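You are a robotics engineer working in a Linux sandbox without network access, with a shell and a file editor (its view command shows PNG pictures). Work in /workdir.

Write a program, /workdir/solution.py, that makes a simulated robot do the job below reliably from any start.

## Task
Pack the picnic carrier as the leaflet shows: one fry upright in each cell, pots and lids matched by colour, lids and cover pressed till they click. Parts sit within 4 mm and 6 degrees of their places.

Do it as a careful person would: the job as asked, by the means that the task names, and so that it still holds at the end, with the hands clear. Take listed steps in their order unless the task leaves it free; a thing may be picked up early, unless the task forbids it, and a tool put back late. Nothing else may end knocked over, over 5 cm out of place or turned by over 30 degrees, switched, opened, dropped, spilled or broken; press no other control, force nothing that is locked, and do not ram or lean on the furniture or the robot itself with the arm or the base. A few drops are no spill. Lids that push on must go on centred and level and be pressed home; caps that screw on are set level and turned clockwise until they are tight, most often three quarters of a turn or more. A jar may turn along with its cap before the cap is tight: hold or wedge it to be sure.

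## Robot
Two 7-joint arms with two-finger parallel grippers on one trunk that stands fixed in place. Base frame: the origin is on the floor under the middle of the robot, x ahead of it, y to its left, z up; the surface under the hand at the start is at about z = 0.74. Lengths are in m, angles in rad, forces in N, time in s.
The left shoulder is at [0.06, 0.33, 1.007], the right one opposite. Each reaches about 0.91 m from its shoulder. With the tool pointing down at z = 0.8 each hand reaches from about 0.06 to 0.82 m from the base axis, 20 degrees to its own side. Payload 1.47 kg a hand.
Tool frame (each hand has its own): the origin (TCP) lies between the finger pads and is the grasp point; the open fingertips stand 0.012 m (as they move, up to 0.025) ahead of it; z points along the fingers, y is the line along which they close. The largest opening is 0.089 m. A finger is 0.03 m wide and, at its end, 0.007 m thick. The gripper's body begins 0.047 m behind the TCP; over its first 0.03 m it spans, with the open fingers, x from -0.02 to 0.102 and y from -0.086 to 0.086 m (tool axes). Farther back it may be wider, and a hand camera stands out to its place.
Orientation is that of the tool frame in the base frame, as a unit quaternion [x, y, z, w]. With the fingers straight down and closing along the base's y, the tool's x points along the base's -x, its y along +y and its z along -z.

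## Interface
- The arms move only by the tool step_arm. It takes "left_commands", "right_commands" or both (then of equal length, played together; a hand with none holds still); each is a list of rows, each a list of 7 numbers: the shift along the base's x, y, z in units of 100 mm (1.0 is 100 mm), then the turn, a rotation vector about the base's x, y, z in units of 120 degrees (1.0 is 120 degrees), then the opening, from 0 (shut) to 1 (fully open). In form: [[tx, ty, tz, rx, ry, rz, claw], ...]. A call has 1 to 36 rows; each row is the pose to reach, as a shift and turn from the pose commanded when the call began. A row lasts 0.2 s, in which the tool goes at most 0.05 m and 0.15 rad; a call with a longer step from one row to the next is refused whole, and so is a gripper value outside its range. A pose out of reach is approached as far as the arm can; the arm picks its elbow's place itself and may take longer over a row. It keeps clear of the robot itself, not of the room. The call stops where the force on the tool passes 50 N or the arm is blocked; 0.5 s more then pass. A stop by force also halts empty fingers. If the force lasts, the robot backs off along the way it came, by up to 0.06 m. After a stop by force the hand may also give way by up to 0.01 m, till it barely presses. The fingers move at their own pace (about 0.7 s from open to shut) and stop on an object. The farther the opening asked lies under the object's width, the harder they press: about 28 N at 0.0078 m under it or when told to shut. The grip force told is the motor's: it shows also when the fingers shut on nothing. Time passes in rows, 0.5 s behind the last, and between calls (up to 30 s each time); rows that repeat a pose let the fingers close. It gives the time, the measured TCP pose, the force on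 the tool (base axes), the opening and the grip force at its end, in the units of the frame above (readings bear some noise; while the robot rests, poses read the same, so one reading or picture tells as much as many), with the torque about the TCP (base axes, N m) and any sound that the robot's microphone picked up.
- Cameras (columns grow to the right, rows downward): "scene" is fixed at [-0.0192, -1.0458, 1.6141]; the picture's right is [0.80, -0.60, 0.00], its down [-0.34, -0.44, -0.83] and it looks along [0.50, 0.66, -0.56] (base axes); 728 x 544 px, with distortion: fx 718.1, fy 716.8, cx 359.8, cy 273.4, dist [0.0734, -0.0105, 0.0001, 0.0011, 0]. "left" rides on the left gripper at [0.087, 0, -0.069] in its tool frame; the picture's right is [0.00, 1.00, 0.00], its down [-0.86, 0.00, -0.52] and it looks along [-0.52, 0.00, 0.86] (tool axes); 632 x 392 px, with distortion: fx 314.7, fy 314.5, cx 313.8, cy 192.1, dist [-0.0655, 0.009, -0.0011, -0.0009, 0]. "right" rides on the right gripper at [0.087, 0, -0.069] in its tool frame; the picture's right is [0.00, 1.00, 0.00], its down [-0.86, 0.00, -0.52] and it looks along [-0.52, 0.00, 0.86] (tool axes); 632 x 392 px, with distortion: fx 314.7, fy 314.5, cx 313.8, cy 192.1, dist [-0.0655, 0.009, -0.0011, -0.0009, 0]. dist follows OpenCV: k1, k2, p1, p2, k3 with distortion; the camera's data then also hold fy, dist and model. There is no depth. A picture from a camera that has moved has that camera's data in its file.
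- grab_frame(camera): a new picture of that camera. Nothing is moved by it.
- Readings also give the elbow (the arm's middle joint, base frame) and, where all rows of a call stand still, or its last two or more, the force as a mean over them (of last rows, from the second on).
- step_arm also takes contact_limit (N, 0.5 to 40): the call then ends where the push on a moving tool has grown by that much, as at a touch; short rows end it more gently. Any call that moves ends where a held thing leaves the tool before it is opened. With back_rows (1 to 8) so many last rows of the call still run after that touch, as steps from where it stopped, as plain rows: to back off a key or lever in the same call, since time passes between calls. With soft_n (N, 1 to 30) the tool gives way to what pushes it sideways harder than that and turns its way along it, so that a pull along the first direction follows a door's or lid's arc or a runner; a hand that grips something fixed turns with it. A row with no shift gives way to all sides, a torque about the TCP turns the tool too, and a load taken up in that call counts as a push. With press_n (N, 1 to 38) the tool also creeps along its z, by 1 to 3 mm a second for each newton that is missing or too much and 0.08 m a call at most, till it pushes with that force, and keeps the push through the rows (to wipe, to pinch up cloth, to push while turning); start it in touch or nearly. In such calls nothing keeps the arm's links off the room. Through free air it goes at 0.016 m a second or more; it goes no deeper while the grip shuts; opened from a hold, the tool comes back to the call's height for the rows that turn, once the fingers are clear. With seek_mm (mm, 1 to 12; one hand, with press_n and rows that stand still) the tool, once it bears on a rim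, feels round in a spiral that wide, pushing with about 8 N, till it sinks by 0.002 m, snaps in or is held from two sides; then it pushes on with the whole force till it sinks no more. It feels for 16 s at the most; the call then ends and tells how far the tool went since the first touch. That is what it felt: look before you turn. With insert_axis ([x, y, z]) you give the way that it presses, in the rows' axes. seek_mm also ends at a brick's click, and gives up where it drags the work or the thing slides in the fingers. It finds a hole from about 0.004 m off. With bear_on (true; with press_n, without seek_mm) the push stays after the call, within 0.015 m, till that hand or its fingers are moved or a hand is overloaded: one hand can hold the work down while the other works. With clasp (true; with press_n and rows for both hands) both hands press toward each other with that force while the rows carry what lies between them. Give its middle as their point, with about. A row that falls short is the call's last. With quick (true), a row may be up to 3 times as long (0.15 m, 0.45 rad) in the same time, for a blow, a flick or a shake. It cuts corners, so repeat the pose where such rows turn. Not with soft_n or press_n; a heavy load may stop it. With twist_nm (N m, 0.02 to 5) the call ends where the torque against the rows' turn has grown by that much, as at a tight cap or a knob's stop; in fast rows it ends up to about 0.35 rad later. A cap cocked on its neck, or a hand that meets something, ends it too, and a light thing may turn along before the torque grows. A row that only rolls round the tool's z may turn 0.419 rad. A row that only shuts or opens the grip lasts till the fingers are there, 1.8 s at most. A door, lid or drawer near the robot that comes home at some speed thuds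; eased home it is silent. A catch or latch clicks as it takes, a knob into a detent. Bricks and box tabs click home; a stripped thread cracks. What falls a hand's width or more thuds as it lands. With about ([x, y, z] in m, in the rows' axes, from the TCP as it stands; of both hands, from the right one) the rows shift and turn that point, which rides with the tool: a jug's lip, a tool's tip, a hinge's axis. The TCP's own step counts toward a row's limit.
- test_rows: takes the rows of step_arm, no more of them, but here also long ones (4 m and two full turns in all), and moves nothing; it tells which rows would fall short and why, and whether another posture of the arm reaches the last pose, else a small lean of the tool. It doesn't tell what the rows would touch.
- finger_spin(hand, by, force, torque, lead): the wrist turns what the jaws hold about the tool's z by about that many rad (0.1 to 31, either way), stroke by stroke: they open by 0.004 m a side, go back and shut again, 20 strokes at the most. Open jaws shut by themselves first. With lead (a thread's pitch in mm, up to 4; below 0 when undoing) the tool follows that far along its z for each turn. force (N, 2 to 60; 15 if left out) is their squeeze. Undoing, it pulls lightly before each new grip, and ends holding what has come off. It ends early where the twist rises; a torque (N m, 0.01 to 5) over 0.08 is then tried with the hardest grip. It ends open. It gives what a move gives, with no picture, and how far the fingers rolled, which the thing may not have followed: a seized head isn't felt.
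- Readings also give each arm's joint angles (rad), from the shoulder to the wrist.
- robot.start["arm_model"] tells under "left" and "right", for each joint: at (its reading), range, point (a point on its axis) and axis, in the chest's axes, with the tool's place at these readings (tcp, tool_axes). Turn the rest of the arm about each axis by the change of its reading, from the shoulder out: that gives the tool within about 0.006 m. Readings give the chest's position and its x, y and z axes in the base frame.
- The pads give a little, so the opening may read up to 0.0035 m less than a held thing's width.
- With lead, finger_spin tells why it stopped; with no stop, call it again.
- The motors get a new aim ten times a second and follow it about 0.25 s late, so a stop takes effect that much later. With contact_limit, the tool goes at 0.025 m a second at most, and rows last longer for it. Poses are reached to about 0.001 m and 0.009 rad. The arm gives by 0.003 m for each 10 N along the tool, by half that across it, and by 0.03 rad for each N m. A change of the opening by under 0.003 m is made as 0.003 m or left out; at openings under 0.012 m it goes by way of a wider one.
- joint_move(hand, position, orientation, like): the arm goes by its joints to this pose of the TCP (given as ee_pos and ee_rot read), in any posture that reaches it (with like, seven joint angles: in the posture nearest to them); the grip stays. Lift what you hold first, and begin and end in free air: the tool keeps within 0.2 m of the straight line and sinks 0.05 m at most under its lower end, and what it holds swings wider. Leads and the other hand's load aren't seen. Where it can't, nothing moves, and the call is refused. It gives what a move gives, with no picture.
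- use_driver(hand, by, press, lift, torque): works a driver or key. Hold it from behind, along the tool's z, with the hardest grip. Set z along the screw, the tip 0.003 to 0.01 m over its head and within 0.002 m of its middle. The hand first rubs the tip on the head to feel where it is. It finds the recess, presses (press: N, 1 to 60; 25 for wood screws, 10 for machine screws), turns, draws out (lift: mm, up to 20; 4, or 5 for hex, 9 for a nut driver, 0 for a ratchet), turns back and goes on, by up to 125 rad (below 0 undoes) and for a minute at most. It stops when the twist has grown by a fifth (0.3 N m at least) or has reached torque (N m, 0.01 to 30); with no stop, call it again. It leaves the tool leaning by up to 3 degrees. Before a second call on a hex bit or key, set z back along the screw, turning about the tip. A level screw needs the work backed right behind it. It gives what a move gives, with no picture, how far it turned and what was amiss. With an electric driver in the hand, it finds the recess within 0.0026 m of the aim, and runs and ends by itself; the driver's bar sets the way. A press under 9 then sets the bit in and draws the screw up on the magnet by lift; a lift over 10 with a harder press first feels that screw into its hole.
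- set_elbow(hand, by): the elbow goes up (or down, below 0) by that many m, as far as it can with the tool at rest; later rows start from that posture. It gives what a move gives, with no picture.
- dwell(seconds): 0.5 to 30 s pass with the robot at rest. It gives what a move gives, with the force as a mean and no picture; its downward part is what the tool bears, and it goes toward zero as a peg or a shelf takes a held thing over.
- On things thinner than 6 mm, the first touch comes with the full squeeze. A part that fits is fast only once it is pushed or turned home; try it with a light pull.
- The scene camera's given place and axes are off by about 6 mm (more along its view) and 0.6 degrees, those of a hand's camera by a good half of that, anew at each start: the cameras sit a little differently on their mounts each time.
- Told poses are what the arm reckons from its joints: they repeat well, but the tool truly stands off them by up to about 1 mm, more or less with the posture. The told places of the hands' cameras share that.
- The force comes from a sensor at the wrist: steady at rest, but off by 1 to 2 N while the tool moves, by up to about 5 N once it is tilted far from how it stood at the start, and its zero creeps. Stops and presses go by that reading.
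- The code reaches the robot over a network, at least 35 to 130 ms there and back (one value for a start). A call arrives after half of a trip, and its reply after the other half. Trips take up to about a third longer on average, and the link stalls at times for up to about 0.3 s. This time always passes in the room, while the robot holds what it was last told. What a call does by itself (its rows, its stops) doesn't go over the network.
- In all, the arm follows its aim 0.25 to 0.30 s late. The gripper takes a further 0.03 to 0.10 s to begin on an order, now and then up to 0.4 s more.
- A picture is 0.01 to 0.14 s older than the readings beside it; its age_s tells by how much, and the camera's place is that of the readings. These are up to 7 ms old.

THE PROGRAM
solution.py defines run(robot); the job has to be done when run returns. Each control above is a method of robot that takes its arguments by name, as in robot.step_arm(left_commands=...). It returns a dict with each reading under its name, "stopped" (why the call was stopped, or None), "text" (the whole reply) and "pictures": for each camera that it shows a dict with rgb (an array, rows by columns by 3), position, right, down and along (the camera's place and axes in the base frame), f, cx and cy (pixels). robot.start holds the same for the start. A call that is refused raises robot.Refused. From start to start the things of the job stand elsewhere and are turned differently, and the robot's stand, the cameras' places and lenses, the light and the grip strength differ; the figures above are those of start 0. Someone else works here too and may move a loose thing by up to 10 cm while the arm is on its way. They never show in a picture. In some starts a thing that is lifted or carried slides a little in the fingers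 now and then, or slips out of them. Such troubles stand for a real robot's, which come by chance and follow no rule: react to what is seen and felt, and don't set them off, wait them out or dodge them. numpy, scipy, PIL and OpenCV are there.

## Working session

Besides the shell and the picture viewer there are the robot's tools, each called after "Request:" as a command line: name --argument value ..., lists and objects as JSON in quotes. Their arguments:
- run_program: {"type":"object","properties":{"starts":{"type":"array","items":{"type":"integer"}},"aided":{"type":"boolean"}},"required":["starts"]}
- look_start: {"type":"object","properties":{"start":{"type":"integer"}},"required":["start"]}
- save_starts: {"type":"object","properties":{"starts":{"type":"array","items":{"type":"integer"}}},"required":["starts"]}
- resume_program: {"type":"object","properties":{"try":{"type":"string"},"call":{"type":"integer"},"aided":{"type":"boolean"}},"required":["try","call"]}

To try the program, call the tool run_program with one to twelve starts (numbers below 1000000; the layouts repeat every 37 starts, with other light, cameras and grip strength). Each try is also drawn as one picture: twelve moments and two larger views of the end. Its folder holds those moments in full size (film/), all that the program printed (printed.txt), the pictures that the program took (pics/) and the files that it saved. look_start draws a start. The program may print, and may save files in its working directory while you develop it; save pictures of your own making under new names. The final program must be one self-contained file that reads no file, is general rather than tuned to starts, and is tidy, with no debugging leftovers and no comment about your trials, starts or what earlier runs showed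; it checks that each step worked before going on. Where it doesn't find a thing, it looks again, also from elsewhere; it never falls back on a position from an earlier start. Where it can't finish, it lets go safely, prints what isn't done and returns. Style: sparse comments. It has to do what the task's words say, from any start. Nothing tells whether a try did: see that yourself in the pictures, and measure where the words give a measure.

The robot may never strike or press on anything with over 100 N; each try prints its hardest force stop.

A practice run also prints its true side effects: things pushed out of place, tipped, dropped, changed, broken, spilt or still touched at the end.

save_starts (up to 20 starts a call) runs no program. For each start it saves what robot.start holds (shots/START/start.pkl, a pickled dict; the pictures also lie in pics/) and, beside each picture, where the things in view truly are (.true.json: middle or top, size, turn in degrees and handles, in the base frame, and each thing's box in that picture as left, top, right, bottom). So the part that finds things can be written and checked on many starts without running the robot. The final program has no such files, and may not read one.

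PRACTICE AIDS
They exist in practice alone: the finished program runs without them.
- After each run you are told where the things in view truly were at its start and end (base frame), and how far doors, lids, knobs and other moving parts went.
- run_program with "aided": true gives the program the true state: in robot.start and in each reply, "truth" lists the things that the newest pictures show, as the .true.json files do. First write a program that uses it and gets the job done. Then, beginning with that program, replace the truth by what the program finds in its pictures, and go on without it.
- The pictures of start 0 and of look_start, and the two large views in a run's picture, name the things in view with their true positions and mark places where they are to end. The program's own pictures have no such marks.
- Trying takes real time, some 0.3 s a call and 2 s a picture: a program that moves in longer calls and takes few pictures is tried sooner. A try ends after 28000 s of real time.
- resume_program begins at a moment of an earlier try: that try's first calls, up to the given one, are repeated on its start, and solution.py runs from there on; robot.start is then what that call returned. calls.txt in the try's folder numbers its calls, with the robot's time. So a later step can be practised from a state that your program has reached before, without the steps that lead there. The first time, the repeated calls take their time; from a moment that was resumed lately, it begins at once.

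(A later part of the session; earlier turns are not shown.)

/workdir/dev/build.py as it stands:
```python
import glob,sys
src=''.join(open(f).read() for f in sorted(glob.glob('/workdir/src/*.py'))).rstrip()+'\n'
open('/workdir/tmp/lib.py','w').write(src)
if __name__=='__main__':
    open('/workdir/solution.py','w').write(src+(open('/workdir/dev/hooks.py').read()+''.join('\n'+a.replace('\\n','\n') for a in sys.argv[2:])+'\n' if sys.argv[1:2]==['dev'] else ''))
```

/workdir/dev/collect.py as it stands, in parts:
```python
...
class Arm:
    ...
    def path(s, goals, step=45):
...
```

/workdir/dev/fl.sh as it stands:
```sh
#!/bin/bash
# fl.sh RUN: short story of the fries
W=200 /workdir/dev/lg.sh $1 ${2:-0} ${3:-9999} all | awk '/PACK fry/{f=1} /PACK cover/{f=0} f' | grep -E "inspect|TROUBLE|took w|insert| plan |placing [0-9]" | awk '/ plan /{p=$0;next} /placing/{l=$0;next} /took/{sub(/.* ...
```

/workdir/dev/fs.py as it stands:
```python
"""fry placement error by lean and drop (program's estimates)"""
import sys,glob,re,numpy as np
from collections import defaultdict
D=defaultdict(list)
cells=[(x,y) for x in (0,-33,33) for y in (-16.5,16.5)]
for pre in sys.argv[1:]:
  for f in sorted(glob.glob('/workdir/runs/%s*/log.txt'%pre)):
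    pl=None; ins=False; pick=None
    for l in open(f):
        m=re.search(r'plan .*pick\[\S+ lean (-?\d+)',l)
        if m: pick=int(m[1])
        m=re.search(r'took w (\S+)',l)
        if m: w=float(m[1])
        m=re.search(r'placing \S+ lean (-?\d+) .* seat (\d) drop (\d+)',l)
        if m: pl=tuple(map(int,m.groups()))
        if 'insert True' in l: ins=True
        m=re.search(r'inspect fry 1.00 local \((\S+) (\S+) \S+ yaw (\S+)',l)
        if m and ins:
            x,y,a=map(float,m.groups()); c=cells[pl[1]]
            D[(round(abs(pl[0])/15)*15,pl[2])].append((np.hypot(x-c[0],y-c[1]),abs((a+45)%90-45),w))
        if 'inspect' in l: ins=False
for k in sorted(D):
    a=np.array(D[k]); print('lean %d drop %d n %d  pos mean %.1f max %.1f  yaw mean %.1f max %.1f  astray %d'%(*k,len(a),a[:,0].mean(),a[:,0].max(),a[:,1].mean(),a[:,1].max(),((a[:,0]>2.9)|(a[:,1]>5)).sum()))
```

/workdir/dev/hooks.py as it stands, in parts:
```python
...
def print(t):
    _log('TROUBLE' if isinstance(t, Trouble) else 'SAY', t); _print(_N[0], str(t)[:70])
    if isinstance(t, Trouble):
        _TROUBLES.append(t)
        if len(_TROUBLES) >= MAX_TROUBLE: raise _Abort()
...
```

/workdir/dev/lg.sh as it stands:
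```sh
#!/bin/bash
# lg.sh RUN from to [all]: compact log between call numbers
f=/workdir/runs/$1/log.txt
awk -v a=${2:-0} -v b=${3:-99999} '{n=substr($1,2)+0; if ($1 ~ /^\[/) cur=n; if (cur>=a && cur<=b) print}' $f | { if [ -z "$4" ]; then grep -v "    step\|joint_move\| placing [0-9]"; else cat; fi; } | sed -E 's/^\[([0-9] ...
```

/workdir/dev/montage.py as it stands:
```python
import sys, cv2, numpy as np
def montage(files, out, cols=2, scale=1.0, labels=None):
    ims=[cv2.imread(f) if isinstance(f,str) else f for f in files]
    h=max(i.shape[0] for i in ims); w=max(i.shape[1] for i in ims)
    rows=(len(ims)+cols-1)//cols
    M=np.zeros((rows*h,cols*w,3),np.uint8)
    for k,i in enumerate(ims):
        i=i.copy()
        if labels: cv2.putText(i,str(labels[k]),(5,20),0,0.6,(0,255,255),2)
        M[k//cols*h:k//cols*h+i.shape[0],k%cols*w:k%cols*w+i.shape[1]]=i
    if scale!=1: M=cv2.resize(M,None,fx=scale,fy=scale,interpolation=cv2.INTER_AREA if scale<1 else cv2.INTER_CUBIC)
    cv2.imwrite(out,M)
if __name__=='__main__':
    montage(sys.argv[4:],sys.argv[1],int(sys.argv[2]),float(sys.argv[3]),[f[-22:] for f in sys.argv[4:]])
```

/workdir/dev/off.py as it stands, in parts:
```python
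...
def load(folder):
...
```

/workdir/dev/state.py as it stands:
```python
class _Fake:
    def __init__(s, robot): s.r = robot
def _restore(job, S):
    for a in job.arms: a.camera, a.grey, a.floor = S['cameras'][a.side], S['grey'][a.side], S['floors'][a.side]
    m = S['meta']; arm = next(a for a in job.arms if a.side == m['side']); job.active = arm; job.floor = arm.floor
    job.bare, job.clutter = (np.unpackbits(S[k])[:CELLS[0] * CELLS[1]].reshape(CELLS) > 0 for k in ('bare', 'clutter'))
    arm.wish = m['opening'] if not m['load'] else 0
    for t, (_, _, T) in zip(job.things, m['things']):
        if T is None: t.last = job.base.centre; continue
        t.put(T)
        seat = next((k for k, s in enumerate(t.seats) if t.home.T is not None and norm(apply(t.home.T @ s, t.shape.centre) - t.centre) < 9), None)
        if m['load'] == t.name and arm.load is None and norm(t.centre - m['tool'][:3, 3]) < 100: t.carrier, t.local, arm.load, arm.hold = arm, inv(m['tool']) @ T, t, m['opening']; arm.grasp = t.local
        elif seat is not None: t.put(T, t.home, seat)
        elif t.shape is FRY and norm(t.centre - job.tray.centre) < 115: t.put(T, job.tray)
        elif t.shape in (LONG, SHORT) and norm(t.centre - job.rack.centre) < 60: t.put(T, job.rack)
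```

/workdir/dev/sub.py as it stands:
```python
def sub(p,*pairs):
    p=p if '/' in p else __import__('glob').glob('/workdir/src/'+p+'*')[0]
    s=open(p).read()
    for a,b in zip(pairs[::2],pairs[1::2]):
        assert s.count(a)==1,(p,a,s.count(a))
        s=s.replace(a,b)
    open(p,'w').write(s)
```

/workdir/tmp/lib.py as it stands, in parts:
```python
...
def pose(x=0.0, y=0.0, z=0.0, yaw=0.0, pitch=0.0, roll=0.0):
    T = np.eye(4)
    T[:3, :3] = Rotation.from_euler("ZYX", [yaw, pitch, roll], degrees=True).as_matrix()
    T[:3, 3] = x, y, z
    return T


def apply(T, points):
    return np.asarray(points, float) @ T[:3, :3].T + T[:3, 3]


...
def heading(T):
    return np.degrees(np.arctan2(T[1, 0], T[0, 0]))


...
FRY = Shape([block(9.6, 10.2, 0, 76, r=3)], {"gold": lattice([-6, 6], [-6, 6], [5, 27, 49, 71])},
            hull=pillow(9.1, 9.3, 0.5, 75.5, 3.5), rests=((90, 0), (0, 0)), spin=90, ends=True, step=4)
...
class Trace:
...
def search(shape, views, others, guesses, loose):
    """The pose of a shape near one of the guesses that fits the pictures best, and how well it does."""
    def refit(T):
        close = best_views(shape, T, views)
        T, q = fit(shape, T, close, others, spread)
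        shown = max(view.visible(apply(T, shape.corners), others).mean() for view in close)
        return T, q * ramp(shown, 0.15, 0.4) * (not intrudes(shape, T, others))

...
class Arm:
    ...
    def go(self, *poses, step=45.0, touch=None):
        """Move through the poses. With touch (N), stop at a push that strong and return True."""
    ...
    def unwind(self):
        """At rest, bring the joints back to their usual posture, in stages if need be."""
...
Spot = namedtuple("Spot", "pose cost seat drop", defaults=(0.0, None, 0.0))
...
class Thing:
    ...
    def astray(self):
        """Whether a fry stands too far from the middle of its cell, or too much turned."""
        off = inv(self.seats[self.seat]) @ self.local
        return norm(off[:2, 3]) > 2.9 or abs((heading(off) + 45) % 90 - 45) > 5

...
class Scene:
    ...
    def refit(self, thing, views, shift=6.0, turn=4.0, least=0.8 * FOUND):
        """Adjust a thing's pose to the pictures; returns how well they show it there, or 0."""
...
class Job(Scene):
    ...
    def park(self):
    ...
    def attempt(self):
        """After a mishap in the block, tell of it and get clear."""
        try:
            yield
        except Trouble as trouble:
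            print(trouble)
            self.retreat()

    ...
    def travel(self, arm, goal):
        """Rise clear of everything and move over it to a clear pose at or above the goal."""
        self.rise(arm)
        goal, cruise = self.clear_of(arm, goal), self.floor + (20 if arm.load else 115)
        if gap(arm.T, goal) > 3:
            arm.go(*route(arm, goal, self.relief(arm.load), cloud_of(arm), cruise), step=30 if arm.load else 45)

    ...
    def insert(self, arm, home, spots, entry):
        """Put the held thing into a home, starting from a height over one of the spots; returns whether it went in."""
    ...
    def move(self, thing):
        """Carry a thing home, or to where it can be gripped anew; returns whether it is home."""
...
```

```bash
cd /workdir && python - <<'E'
import sys; sys.path.insert(0,'dev')
from sub import sub
sub('30','''    POSTURE = np.array([-0.2, -0.7, 0, 2.4, 0, 1.5, -0.2])
''','''    POSTURE = np.array([-0.2, -0.7, 0, 2.4, 0, 1.5, -0.2])
    BENT_BACK = np.array([-0.25, -0.3, 0, 2.4, 0, -0.4, 0])
''',
'''        """At rest, bring the joints back to their usual posture, in stages if need be."""
        for share in 1, 1 / 3, 1 / 2, 1:
            if abs(self.joints - self.POSTURE).max() > 0.5:
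                joints = self.joints + share * (self.POSTURE - self.joints)
''','''        """Bring the joints back to their usual posture; a wrist that is bent back flips only in the arm's plane."""
        posture = self.POSTURE if self.joints[5] > 0 else self.BENT_BACK
        for share in 1, 1 / 3, 1 / 2, 1:
            if abs(self.joints - posture).max() > 0.5:
                joints = self.joints + share * (posture - self.joints)
''',
'''                    self.aim = self.T

    def aiming''','''                    self.aim = self.T
        if posture is self.BENT_BACK:
            self.go(self.rest)

    def aiming''')
sub('60','''            try:
                self.travel(arm, arm.rest)
            except Trouble as trouble:
                print(trouble)
            arm.unwind()
''','''            with suppress(Trouble):
                self.travel(arm, arm.rest)
            with suppress(Trouble):
                arm.unwind()
''')
E
python dev/res.py 023_start21 412 'UNTIL("cover")'
```

```text
resume at call 411 left None
```

Request:
resume_program --try "023_start21" --call 411 --aided true

```text
start 21: the program ran to its end; ended at 1115 s after 198 calls; force stops 0; side effects: none; picture: runs/026_start21/film.png
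truly, at the start (base frame, m): carrier base middle [0.654, -0.04, 0.754], turned 93.0 degrees; mayonnaise pot middle [0.567, -0.188, 0.761], turned 28.0 degrees; horseradish pot middle [0.539, -0.276, 0.761], turned -30.0 degrees; mustard pot middle [0.525, 0.031, 0.761], turned -14.0 degrees; ice pack middle [0.497, 0.289, 0.771], turned 167.0 degrees; parmesan shaker middle [0.634, 0.091, 0.773], turned -90.0 degrees; fry holder middle [0.476, 0.199, 0.765], turned -7.0 degrees; long divider middle [0.663, 0.22, 0.771], turned -73.0 degrees; short divider middle [0.625, 0.208, 0.771], turned -73.0 degrees; short divider middle [0.586, 0.196, 0.771], turned -73.0 degrees; zucchini fry middle [0.632, 0.468, 0.762], turned -83.0 degrees; zucchini fry middle [0.635, 0.427, 0.762], turned -90.0 degrees; zucchini fry middle [0.639, 0.377, 0.762], turned -84.0 degrees; zucchini fry middle [0.74, 0.479, 0.762], turned -88.0 degrees; zucchini fry middle [0.743, 0.429, 0.762], turned -82.0 degrees; zucchini fry middle [0.746, 0.385, 0.762], turned -86.0 degrees
truly, at the end (base frame, m): carrier base middle [0.607, 0.019, 0.754], turned 95.0 degrees; mayonnaise pot middle [0.575, -0.039, 0.767], turned 32.0 degrees; horseradish pot middle [0.57, 0.016, 0.767], turned -9.0 degrees; mustard pot middle [0.566, 0.07, 0.767], turned -25.0 degrees; ice pack middle [0.607, 0.072, 0.777], turned 95.0 degrees; parmesan shaker middle [0.644, 0.075, 0.779], turned -115.0 degrees; fry holder middle [0.637, -0.009, 0.771], turned 95.0 degrees; long divider middle [0.637, -0.009, 0.775], turned -85.0 degrees; short divider middle [0.636, 0.007, 0.775], turned 5.0 degrees; short divider middle [0.639, -0.025, 0.775], turned 4.0 degrees; zucchini fry middle [0.653, -0.007, 0.788],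 turned 5.0 degrees; zucchini fry middle [0.621, -0.009, 0.788], turned 4.0 degrees; zucchini fry middle [0.624, -0.044, 0.788], turned -84.0 degrees; zucchini fry middle [0.651, 0.02, 0.788], turned 5.0 degrees; zucchini fry middle [0.618, 0.021, 0.788], turned 3.0 degrees; zucchini fry middle [0.657, -0.043, 0.788], turned 5.0 degrees
421 the left arm did not get there. 
529 no grip on the fry
533 no grip on the fry
595 no grip on the fry
599 no grip on the fry
```

```bash
cd /workdir && W=170 dev/lg.sh 026_start21 419 432 all | sed -E 's/F \[[^]]*\] //; s/left hand out of reach, approached as far as the arm can//'; dev/fl.sh 026_start21 | cut -c1-170; python dev/fs.py 022 023 026
```

```text
419 step l 5 [593.9 425.3 794.3] w 0.0201 q [-1.1 0.9 1.1 2.4 0.6 -0.7 -1.2] 
419 placing 3.7 lean -45 bear 121 slack 136 seat 3 drop 0
420 step l 22 [645.2 74.6 913.5] w 0.0201 q [-0.1 1.3 1.4 0.5 2.4 -1.3 -1.2] 
421 step l 5 [643.5 65.8 915.3] w 0.0201 q [0 1.4 1.5 0.4 2.4 -1.3 -1.2] : row 1 (row 1: the ar
421 TROUBLE the left arm did not get there. 
422 step l 5 [641.5 66.9 939.1] w 0.0201 q [0 1.5 2.1 0.5 1.8 -1.5 -1.1] 
423 step l 22 [359.2 369.9 1050.6] w 0.0201 q [-1.5 0.8 2.1 2 2.5 -1.6 -2.3] 
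424 step l 5 [330.4 400 1060.4] w 0.0201 q [-1.6 0.8 2.1 2 2.5 -1.6 -2.5] 
425 joint_move l 0 [595.6 466.7 1240] w 0.0201 q [0.7 -0.4 -0.6 2.3 0.8 -0.5 -0.9] 
426 joint_move l 0 [590.3 469.1 1266.9] w 0.0201 q [0.4 -0.4 -0.4 2.3 0.6 -0.5 -0.7] 
427 joint_move l 0 [591 465.5 1269.6] w 0.0201 q [0 -0.3 -0.2 2.4 0.3 -0.4 -0.3] 
428 step l 16 [329.1 401.5 1060.5] w 0.0201 q [-0.5 -0.7 0.2 2.4 0.1 1.5 -0.4] 
428 placing 3.8 lean -45 bear 121 slack 136 seat 3 drop 0
429 step l 22 [599.7 98.4 940.8] w 0.0201 q [-0.4 0.4 0.7 1.9 0.6 0.8 1.3] 
430 step l 7 [649.5 41.3 919] w 0.0201 q [-0.2 0.6 0.6 1.7 0.6 0.7 1.5] 
432 grip FRY q 0.51 d [0.8 0.1 0.8] err [1.2 1.4 -0.9]
432 refit BASE q 0.88 d [0.9 1.3 0] err [1.3 0 0.8]
432 refit HOLDER q 0.91 d [0 0 0] err [1.3 0.2 0.8]
432 placing 3.4 lean -45 bear 121 slack 134 seat 3 drop 0
418 w20.1 [2.3 lean 45 open 34] 421 TROUBLE the left arm did not get there. 
 -> lean -45 seat 3 drop 2 True; 442 1.00 (-29.8 16.3 yaw 1.2) [0.3 -3.2 0] yaw 0 tilt 0
450 w18.3 [4.7 lean -0 open 24] -> lean 0 seat 0 drop 0 True; 464 1.00 (-1.1 -16.4 yaw 1.5) [0.4 0.3 0] yaw -1 tilt 0
472 w20.1 [2.3 lean 45 open 34] -> lean -45 seat 3 drop 4 True; 485 1.00 (-32.1 17.3 yaw -5.2) [0.2 -2.2 0] yaw -1 tilt 0
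497 w18.3 [2.7 lean -0 open 24] -> lean 1 seat 4 drop 0 True; 508 1.00 (33.9 -16.3 yaw -88.5) [0.8 -0.8 0] yaw 1 tilt 0
517 w20.1 [2.3 lean 45 open 34] -> lean -45 seat 3 drop 4 True; 529 1.00 (-27.5 16.3 yaw 2.0) [0.2 -5.2 0] yaw 0 tilt 0
 529 TROUBLE no grip on the fry
 533 1.00 (-27.2 16.2 yaw 2.5) [0.2 -5.2 0] yaw 0 tilt 0
 533 TROUBLE no grip on the fry
 537 1.00 (-27.3 16.1 yaw 2.7) [0.1 -5.2 0] yaw 0 tilt 0
545 w20.1 [3.9 lean 45 open 28] -> lean -45 seat 2 drop 8 True; 561 1.00 (-31.8 -16.3 yaw 2.1) [0.1 -1.6 0] yaw -2 tilt 0
569 w20.1 [5.6 lean 60 open 28] -> lean -30 seat 5 drop 8 True; 584 1.00 (35.9 16.4 yaw 3.9) [1 -2.4 0] yaw 0 tilt 0
 586 1.00 (35.4 16.3 yaw 4.7) [0.9 -2.4 0] yaw 0 tilt 0
 589 1.00 (-31.9 -16.4 yaw 2.2) [0 -1.6 0] yaw -2 tilt 0
 592 1.00 (-0.1 -16.3 yaw 0.4) [0.5 1.3 0] yaw -1 tilt 0
 595 1.00 (-27.1 16.1 yaw 3.1) [0.2 -5.2 0] yaw 0 tilt 0
 595 TROUBLE no grip on the fry
 599 1.00 (-27.2 16.1 yaw 3.1) [0.2 -5.2 0] yaw 0 tilt 0
 599 TROUBLE no grip on the fry
 603 1.00 (-27.1 16.2 yaw 2.8) [0.1 -5.2 0] yaw 0 tilt 0
 606 1.00 (-0.3 15.5 yaw 2.3) [-0.4 0.7 0] yaw 0 tilt 0
 609 1.00 (33.4 -16.3 yaw -88.0) [0.9 -0.8 0] yaw 1 tilt 0
lean 0 drop 0 n 15  pos mean 1.2 max 2.0  yaw mean 1.8 max 7.9  astray 2
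lean 0 drop 8 n 1  pos mean 3.2 max 3.2  yaw mean 1.2 max 1.2  astray 1
lean 15 drop 0 n 2  pos mean 1.8 max 1.9  yaw mean 1.6 max 2.6  astray 0
lean 15 drop 2 n 2  pos mean 2.2 max 2.8  yaw mean 8.1 max 14.4  astray 1
lean 15 drop 4 n 7  pos mean 1.1 max 2.6  yaw mean 4.9 max 11.8  astray 3
lean 15 drop 8 n 2  pos mean 1.4 max 2.5  yaw mean 1.9 max 2.7  astray 0
lean 30 drop 0 n 5  pos mean 1.1 max 1.4  yaw mean 1.0 max 1.7  astray 0
lean 30 drop 4 n 4  pos mean 2.0 max 3.9  yaw mean 1.2 max 2.3  astray 1
lean 30 drop 8 n 11  pos mean 2.7 max 3.9  yaw mean 1.7 max 4.1  astray 5
lean 45 drop 0 n 15  pos mean 1.0 max 1.9  yaw mean 1.3 max 4.7  astray 0
lean 45 drop 2 n 1  pos mean 3.2 max 3.2  yaw mean 1.2 max 1.2  astray 1
lean 45 drop 4 n 11  pos mean 1.7 max 5.5  yaw mean 1.6 max 5.2  astray 2
lean 45 drop 8 n 37  pos mean 1.8 max 4.5  yaw mean 1.8 max 12.8  astray 5
lean 60 drop 0 n 2  pos mean 2.0 max 2.0  yaw mean 8.2 max 16.1  astray 1
lean 60 drop 4 n 10  pos mean 2.0 max 3.9  yaw mean 1.6 max 3.3  astray 2
lean 60 drop 6 n 2  pos mean 1.7 max 2.4  yaw mean 0.5 max 0.5  astray 0
lean 60 drop 8 n 5  pos mean 2.5 max 3.6  yaw mean 4.6 max 13.3  astray 2
lean 60 drop 10 n 2  pos mean 3.4 max 4.0  yaw mean 6.7 max 12.9  astray 1
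```

```bash
cd /workdir && cat dev/fs.py; cat > tmp/fb.py <<'E'
import sys; sys.path.insert(0,'/workdir/dev')
from rl import *
import re
out=[]
for r in sorted(g for p in sys.argv[1:] for g in glob.glob('/workdir/runs/%s*'%p)):
    D=pickle.load(open(r+'/dev.pkl','rb')); M={m['n']:m for m in D['meta']}; pl=None; ins=False
    for l in open(r+'/log.txt'):
        n=int(re.match(r'\[(\d+)',l)[1]) if l[0]=='[' else 0
        if m:=re.search(r'plan .* pick\[\S+ lean (\S+) ',l): pk=float(m[1])
        if m:=re.search(r'placing [\d.]+ lean (\S+) .* seat (\d) drop (\S+)',l): pl=(float(m[1]),int(m[2]),float(m[3]),n)
        if m:=re.search(r'descend short (\S+)',l): sh=float(m[1])
        if 'insert True' in l: ins=True; short=sh
        if m:=re.search(r'inspect (.*) (\S+) local \((\S+) (\S+) \S+ yaw (\S+)',l):
            if ins and m[1]=='fry' and float(m[2])>0 and pl[3] in M:
                me=M[pl[3]]; H=next(T for nm,_,T in me['things'] if nm=='holder'); c=[(x,y) for x in (0,-33,33) for y in (-16.5,16.5)][pl[1]]
                d=H[:2,:2]@(np.array([float(m[3]),float(m[4])])-c); ty=me['tool'][:2,1]/norm(me['tool'][:2,1]); tx=np.array([-ty[1],ty[0]]); tx*=np.sign(tx@me['tool'][:2,0])
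                out.append((pl[0],pl[2],d@tx,d@ty,(float(m[5])+45)%90-45,short))
            ins=False
A=np.array(out)
for name,k in ('lean-',A[:,0]<-20),('lean+',A[:,0]>20),('straight',abs(A[:,0])<20):
  for dn,kk in ('0',A[:,1]==0),('2-4',(A[:,1]>0)&(A[:,1]<5)),('6+',A[:,1]>5):
    B=A[k&kk]
    if len(B): print(name,dn,len(B),'mean',B[:,2:].mean(0),'sd',B[:,2:].std(0),'\n    x',np.sort(B[:,2]).round(0).astype(int).tolist())
E
python tmp/fb.py 016 017 022 023 026
```

```text
"""fry placement error by lean and drop (program's estimates)"""
import sys,glob,re,numpy as np
from collections import defaultdict
D=defaultdict(list)
cells=[(x,y) for x in (0,-33,33) for y in (-16.5,16.5)]
for pre in sys.argv[1:]:
  for f in sorted(glob.glob('/workdir/runs/%s*/log.txt'%pre)):
    pl=None; ins=False; pick=None
    for l in open(f):
        m=re.search(r'plan .*pick\[\S+ lean (-?\d+)',l)
        if m: pick=int(m[1])
        m=re.search(r'took w (\S+)',l)
        if m: w=float(m[1])
        m=re.search(r'placing \S+ lean (-?\d+) .* seat (\d) drop (\d+)',l)
        if m: pl=tuple(map(int,m.groups()))
        if 'insert True' in l: ins=True
        m=re.search(r'inspect fry 1.00 local \((\S+) (\S+) \S+ yaw (\S+)',l)
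        if m and ins:
            x,y,a=map(float,m.groups()); c=cells[pl[1]]
            D[(round(abs(pl[0])/15)*15,pl[2])].append((np.hypot(x-c[0],y-c[1]),abs((a+45)%90-45),w))
        if 'inspect' in l: ins=False
for k in sorted(D):
    a=np.array(D[k]); print('lean %d drop %d n %d  pos mean %.1f max %.1f  yaw mean %.1f max %.1f  astray %d'%(*k,len(a),a[:,0].mean(),a[:,0].max(),a[:,1].mean(),a[:,1].max(),((a[:,0]>2.9)|(a[:,1]>5)).sum()))
lean- 0 45 mean [-0.  -0.1  0.7  3.9] sd [0.9 1.3 3.2 6.3] 
    x [-2, -1, -1, -1, -1, -1, -1, -1, -1, -1, -1, -1, -1, -1, -1, -1, 0, 0, 0, 0, 0, 0, 0, 0, 0, 0, 0, 0, 0, 0, 0, 0, 0, 1, 1, 1, 1, 1, 1, 2, 2, 2, 2, 2, 2]
lean- 2-4 18 mean [-0.6  0.3  0.5  0.2] sd [2.1 0.7 1.7 0.6] 
    x [-6, -3, -2, -2, -1, -1, -1, -1, -1, -1, -1, -1, -1, 1, 1, 2, 3, 4]
lean- 6+ 88 mean [-1.1  0.1  1.2 -0. ] sd [1.8 1.  3.1 0.3] 
    x [-6, -4, -4, -4, -4, -4, -4, -3, -3, -3, -3, -3, -3, -3, -3, -3, -3, -3, -3, -3, -3, -3, -3, -2, -2, -2, -2, -2, -2, -2, -2, -2, -2, -2, -2, -1, -1, -1, -1, -1, -1, -1, -1, -1, -1, -1, -1, -1, -1, -1, -1, -1, -1, -1, -1, -1, -1, 0, 0, 0, 0, 0, 0, 0, 0, 0, 0, 0, 0, 0, 1, 1, 1, 1, 1, 1, 1, 1, 1, 1, 1, 2, 2, 2, 3, 3, 3, 5]
lean+ 0 6 mean [ 0.2  0.  -1.9  2.8] sd [0.7 2.3 2.2 1.8] 
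    x [-1, 0, 0, 0, 1, 1]
lean+ 2-4 9 mean [ 1.1 -0.4 -0.7  0.4] sd [0.5 1.7 1.8 0.8] 
    x [0, 0, 1, 1, 1, 1, 1, 2, 2]
lean+ 6+ 26 mean [ 0.7 -0.2  0.9  0.2] sd [2.3 1.3 3.4 0.3] 
    x [-4, -4, -3, -3, -1, -1, 0, 0, 0, 0, 0, 1, 1, 1, 1, 1, 2, 2, 2, 2, 2, 3, 3, 3, 5, 6]
straight 0 28 mean [ 0.1 -0.4  1.3  3.8] sd [0.8 0.7 2.5 0.9] 
    x [-2, -1, -1, -1, -1, -1, 0, 0, 0, 0, 0, 0, 0, 0, 0, 0, 0, 0, 0, 1, 1, 1, 1, 1, 1, 2, 2, 2]
straight 2-4 9 mean [-0.3 -0.8  2.8  0.7] sd [0.8 1.1 7.3 1. ] 
    x [-2, -1, -1, 0, 0, 0, 0, 0, 1]
straight 6+ 14 mean [-0.6  0.6 -0.5 -0.1] sd [2.2 1.1 3.1 0.4] 
    x [-4, -3, -3, -2, -2, -2, -1, -1, 0, 0, 1, 2, 3, 3]
```

```bash
cd /workdir && python - <<'E'
import sys; sys.path.insert(0,'dev')
from sub import sub
sub('50','''            return [Spot(T @ pose(yaw=yaw)) for yaw in (-90, 90)]
''','''            return [Spot(T @ pose(yaw=yaw), 5 * (yaw % 180 == 0)) for yaw in range(0, 360, 90)]
''',
'''    def astray(self):
        """Whether a fry stands too far from the middle of its cell, or too much turned."""
        off = inv(self.seats[self.seat]) @ self.local
        return norm(off[:2, 3]) > 2.9 or abs((heading(off) + 45) % 90 - 45) > 5
''','''    def astray(self, shift=2.6, turn=5):
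        """Whether a fry stands too far from the middle of its cell, or too much turned."""
        off = inv(self.seats[self.seat]) @ self.local
        return norm(off[:2, 3]) > shift or abs((heading(off) + 45) % 90 - 45) > turn
''')
sub('60','''        arm, start = plan.arm, plan.pick.spot.pose
''','''        arm, start = plan.arm, plan.pick.spot.pose if thing.seat is None else thing.T
''',
'''            T, q = refit((0.5, 0.5, 4), (4, 0, 0), start, apply(start, FRY.centre) - apply(arm.T, (0, 0, 20)))
''','''            axes = np.c_[np.cross(arm.T[:3, 1], start[:3, 2]), arm.T[:3, 1], start[:3, 2]]
            T, q = refit((0.5, 0.5, 4), (4, 0, 0), axes, apply(start, FRY.centre) - apply(arm.T, (0, 0, 20)))
''',
'''        for _ in range(2):
            if not fry.astray():
                break
            with self.attempt():
                if self.move(fry):
                    fry.local = fry.local @ pose(yaw=90)  # it was held by its parallel faces
''','''        for _ in range(3):
            if not fry.astray():
                break
            with self.attempt():
                self.move(fry)
''',
'''        self.park()
        return todo
''','''        self.park()
        return todo or [fry for fry in self.fries if fry.astray(4, 6)]
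''')
E
grep -n "RECOVER\|PACK" runs/026_start21/log.txt | sed -n '20,40p' | cut -c1-100;  python dev/res.py 026_start21 603 'UNTIL("cover")' 'def AFTER(s): s._skip=[t for t in s._skip if t.shape is not FRY]'; grep -c . runs/026_start21/calls.txt; sed -n '598,604p' runs/026_start21/calls.txt
```

```text
363:[586 328s] PACKED fry True 3.2s
365:[586 328s] PACK fry (619.2 20.7 750.9 yaw -83.4 tilt 0.0)
375:[589 332s] PACKED fry True 4.5s
377:[589 332s] PACK fry (620.9 -9.6 750.9 yaw -84.1 tilt 0.0)
391:[592 336s] PACKED fry True 3.8s
393:[592 336s] PACK fry (651.4 19.2 750.9 yaw -82.9 tilt 0.0)
405:[595 340s] PACKED fry True 4.2s
408:[596 349s] PACK fry (652.1 19.2 750.9 yaw -82.4 tilt 0.0)
423:[599 352s] PACKED fry True 3.6s
426:[600 360s] PACK fry (651.8 19.0 750.9 yaw -82.4 tilt 0.0)
437:[603 364s] PACKED fry True 3.9s
439:[603 364s] PACK fry (653.3 -7.5 750.9 yaw -83.0 tilt 0.0)
452:[606 368s] PACKED fry True 4.0s
454:[606 368s] PACK fry (624.4 -44.2 750.9 yaw -174.0 tilt 0.0)
465:[609 372s] PACKED fry True 3.8s
resume at call 602 left None
609
598 1096.1 s dwell
599 1096.2 s grab_frame
600 1103.3 s step_arm
601 1105.1 s step_arm
602 1106.2 s dwell
603 1106.2 s grab_frame
604 1109.7 s step_arm
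```

```bash
cd /workdir && ls && wc -l src/*.py && ls runs | tail -20
```

```text
dev
log.txt
pics
runs
shots
solution.py
src
start0
tmp
  307 src/10_geometry.py
  429 src/20_vision.py
  177 src/30_arm.py
  211 src/40_plan.py
  263 src/50_scene.py
  541 src/60_job.py
 1928 total
022_start120
022_start121
022_start122
022_start125
022_start126
022_start128
022_start130
022_start131
023_start21
023_start23
023_start24
023_start28
023_start29
023_start30
023_start31
023_start32
023_start35
024_start21
025_start21
026_start21
```

Request:
resume_program --try "026_start21" --call 602 --aided true

```text
start 21: the program ran to its end; ended at 1300 s after 114 calls; force stops 0; side effects: none; picture: runs/027_start21/film.png
truly, at the start (base frame, m): carrier base middle [0.654, -0.04, 0.754], turned 93.0 degrees; mayonnaise pot middle [0.567, -0.188, 0.761], turned 28.0 degrees; horseradish pot middle [0.539, -0.276, 0.761], turned -30.0 degrees; mustard pot middle [0.525, 0.031, 0.761], turned -14.0 degrees; ice pack middle [0.497, 0.289, 0.771], turned 167.0 degrees; parmesan shaker middle [0.634, 0.091, 0.773], turned -90.0 degrees; fry holder middle [0.476, 0.199, 0.765], turned -7.0 degrees; long divider middle [0.663, 0.22, 0.771], turned -73.0 degrees; short divider middle [0.625, 0.208, 0.771], turned -73.0 degrees; short divider middle [0.586, 0.196, 0.771], turned -73.0 degrees; zucchini fry middle [0.632, 0.468, 0.762], turned -83.0 degrees; zucchini fry middle [0.635, 0.427, 0.762], turned -90.0 degrees; zucchini fry middle [0.639, 0.377, 0.762], turned -84.0 degrees; zucchini fry middle [0.74, 0.479, 0.762], turned -88.0 degrees; zucchini fry middle [0.743, 0.429, 0.762], turned -82.0 degrees; zucchini fry middle [0.746, 0.385, 0.762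], turned -86.0 degrees
truly, at the end (base frame, m): carrier base middle [0.607, 0.019, 0.754], turned 95.0 degrees; mayonnaise pot middle [0.575, -0.039, 0.767], turned 32.0 degrees; horseradish pot middle [0.57, 0.016, 0.767], turned -9.0 degrees; mustard pot middle [0.566, 0.07, 0.767], turned -25.0 degrees; ice pack middle [0.607, 0.072, 0.777], turned 95.0 degrees; parmesan shaker middle [0.644, 0.075, 0.779], turned -115.0 degrees; fry holder middle [0.637, -0.008, 0.771], turned 95.0 degrees; long divider middle [0.637, -0.009, 0.775], turned -85.0 degrees; short divider middle [0.636, 0.008, 0.775], turned 5.0 degrees; short divider middle [0.639, -0.025, 0.775], turned 5.0 degrees; zucchini fry middle [0.653, -0.007, 0.788], turned 5.0 degrees; zucchini fry middle [0.621, -0.008, 0.788], turned 4.0 degrees; zucchini fry middle [0.622, -0.043, 0.788], turned -86.0 degrees; zucchini fry middle [0.651, 0.025, 0.788], turned 5.0 degrees; zucchini fry middle [0.617, 0.023, 0.788], turned 95.0 degrees; zucchini fry middle [0.656, -0.043, 0.788], turned 5.0 degrees
```

```bash
cd /workdir && cat runs/027_start21/printed.txt | tail -20; dev/fl.sh 027_start21 | tail -30
```

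```text
 605 1.00 (-30.2 -15.2 yaw 15.6) [2.1 -3.6 0] yaw 12 tilt 0
612 w17.0 [7.7 lean -0 open 24] -> lean 1 seat 2 drop 2 True; 626 1.00 (-32.0 -16.8 yaw 84.9) [1.1 -1.5 0] yaw -4 tilt 0
633 w18.3 [3.0 lean 15 open 24] -> lean 15 seat 2 drop 8 True; 648 1.00 (-33.5 -18.0 yaw 93.4) [-0.9 0.5 0] yaw 0 tilt 0
 651 1.00 (-3.6 -17.2 yaw 0.9) [-1.6 3.3 0] yaw -1 tilt 0
659 w18.0 [4.7 lean -0 open 24] -> lean 1 seat 0 drop 2 True; 669 1.00 (-2.0 -16.2 yaw 1.6) [0.4 1.4 0] yaw -1 tilt 0
 672 1.00 (33.8 -12.9 yaw -90.1) [2.7 -0.7 0] yaw 0 tilt 0
680 w20.1 [6.7 lean -0 open 28] -> lean 0 seat 4 drop 2 True; 690 1.00 (33.0 -17.9 yaw -89.0) [-1.3 -0.7 0] yaw -1 tilt 0
 693 1.00 (-31.8 17.1 yaw 1.4) [0.3 -1.2 0] yaw 0 tilt 0
 696 1.00 (-0.4 15.5 yaw 2.9) [-0.4 -0.4 0] yaw 0 tilt 0
 699 1.00 (34.5 16.2 yaw 3.3) [-0.2 -3.5 0] yaw 0 tilt 0
 701 1.00 (34.4 16.2 yaw 3.4) [-0.2 -3.5 0] yaw 0 tilt 0
 704 1.00 (-33.8 -18.3 yaw 93.7) [-0.8 -0.5 0] yaw 0 tilt 0
 707 1.00 (-1.3 -16.3 yaw 0.4) [0.4 1.4 0] yaw -1 tilt 0
 710 1.00 (-31.7 17.0 yaw 0.7) [0.3 -1.2 0] yaw 0 tilt 0
 713 1.00 (-0.4 15.5 yaw 3.3) [-0.4 -0.4 0] yaw 0 tilt 0
 716 1.00 (32.9 -18.0 yaw -89.2) [-1.3 -0.8 0] yaw -1 tilt 0
```

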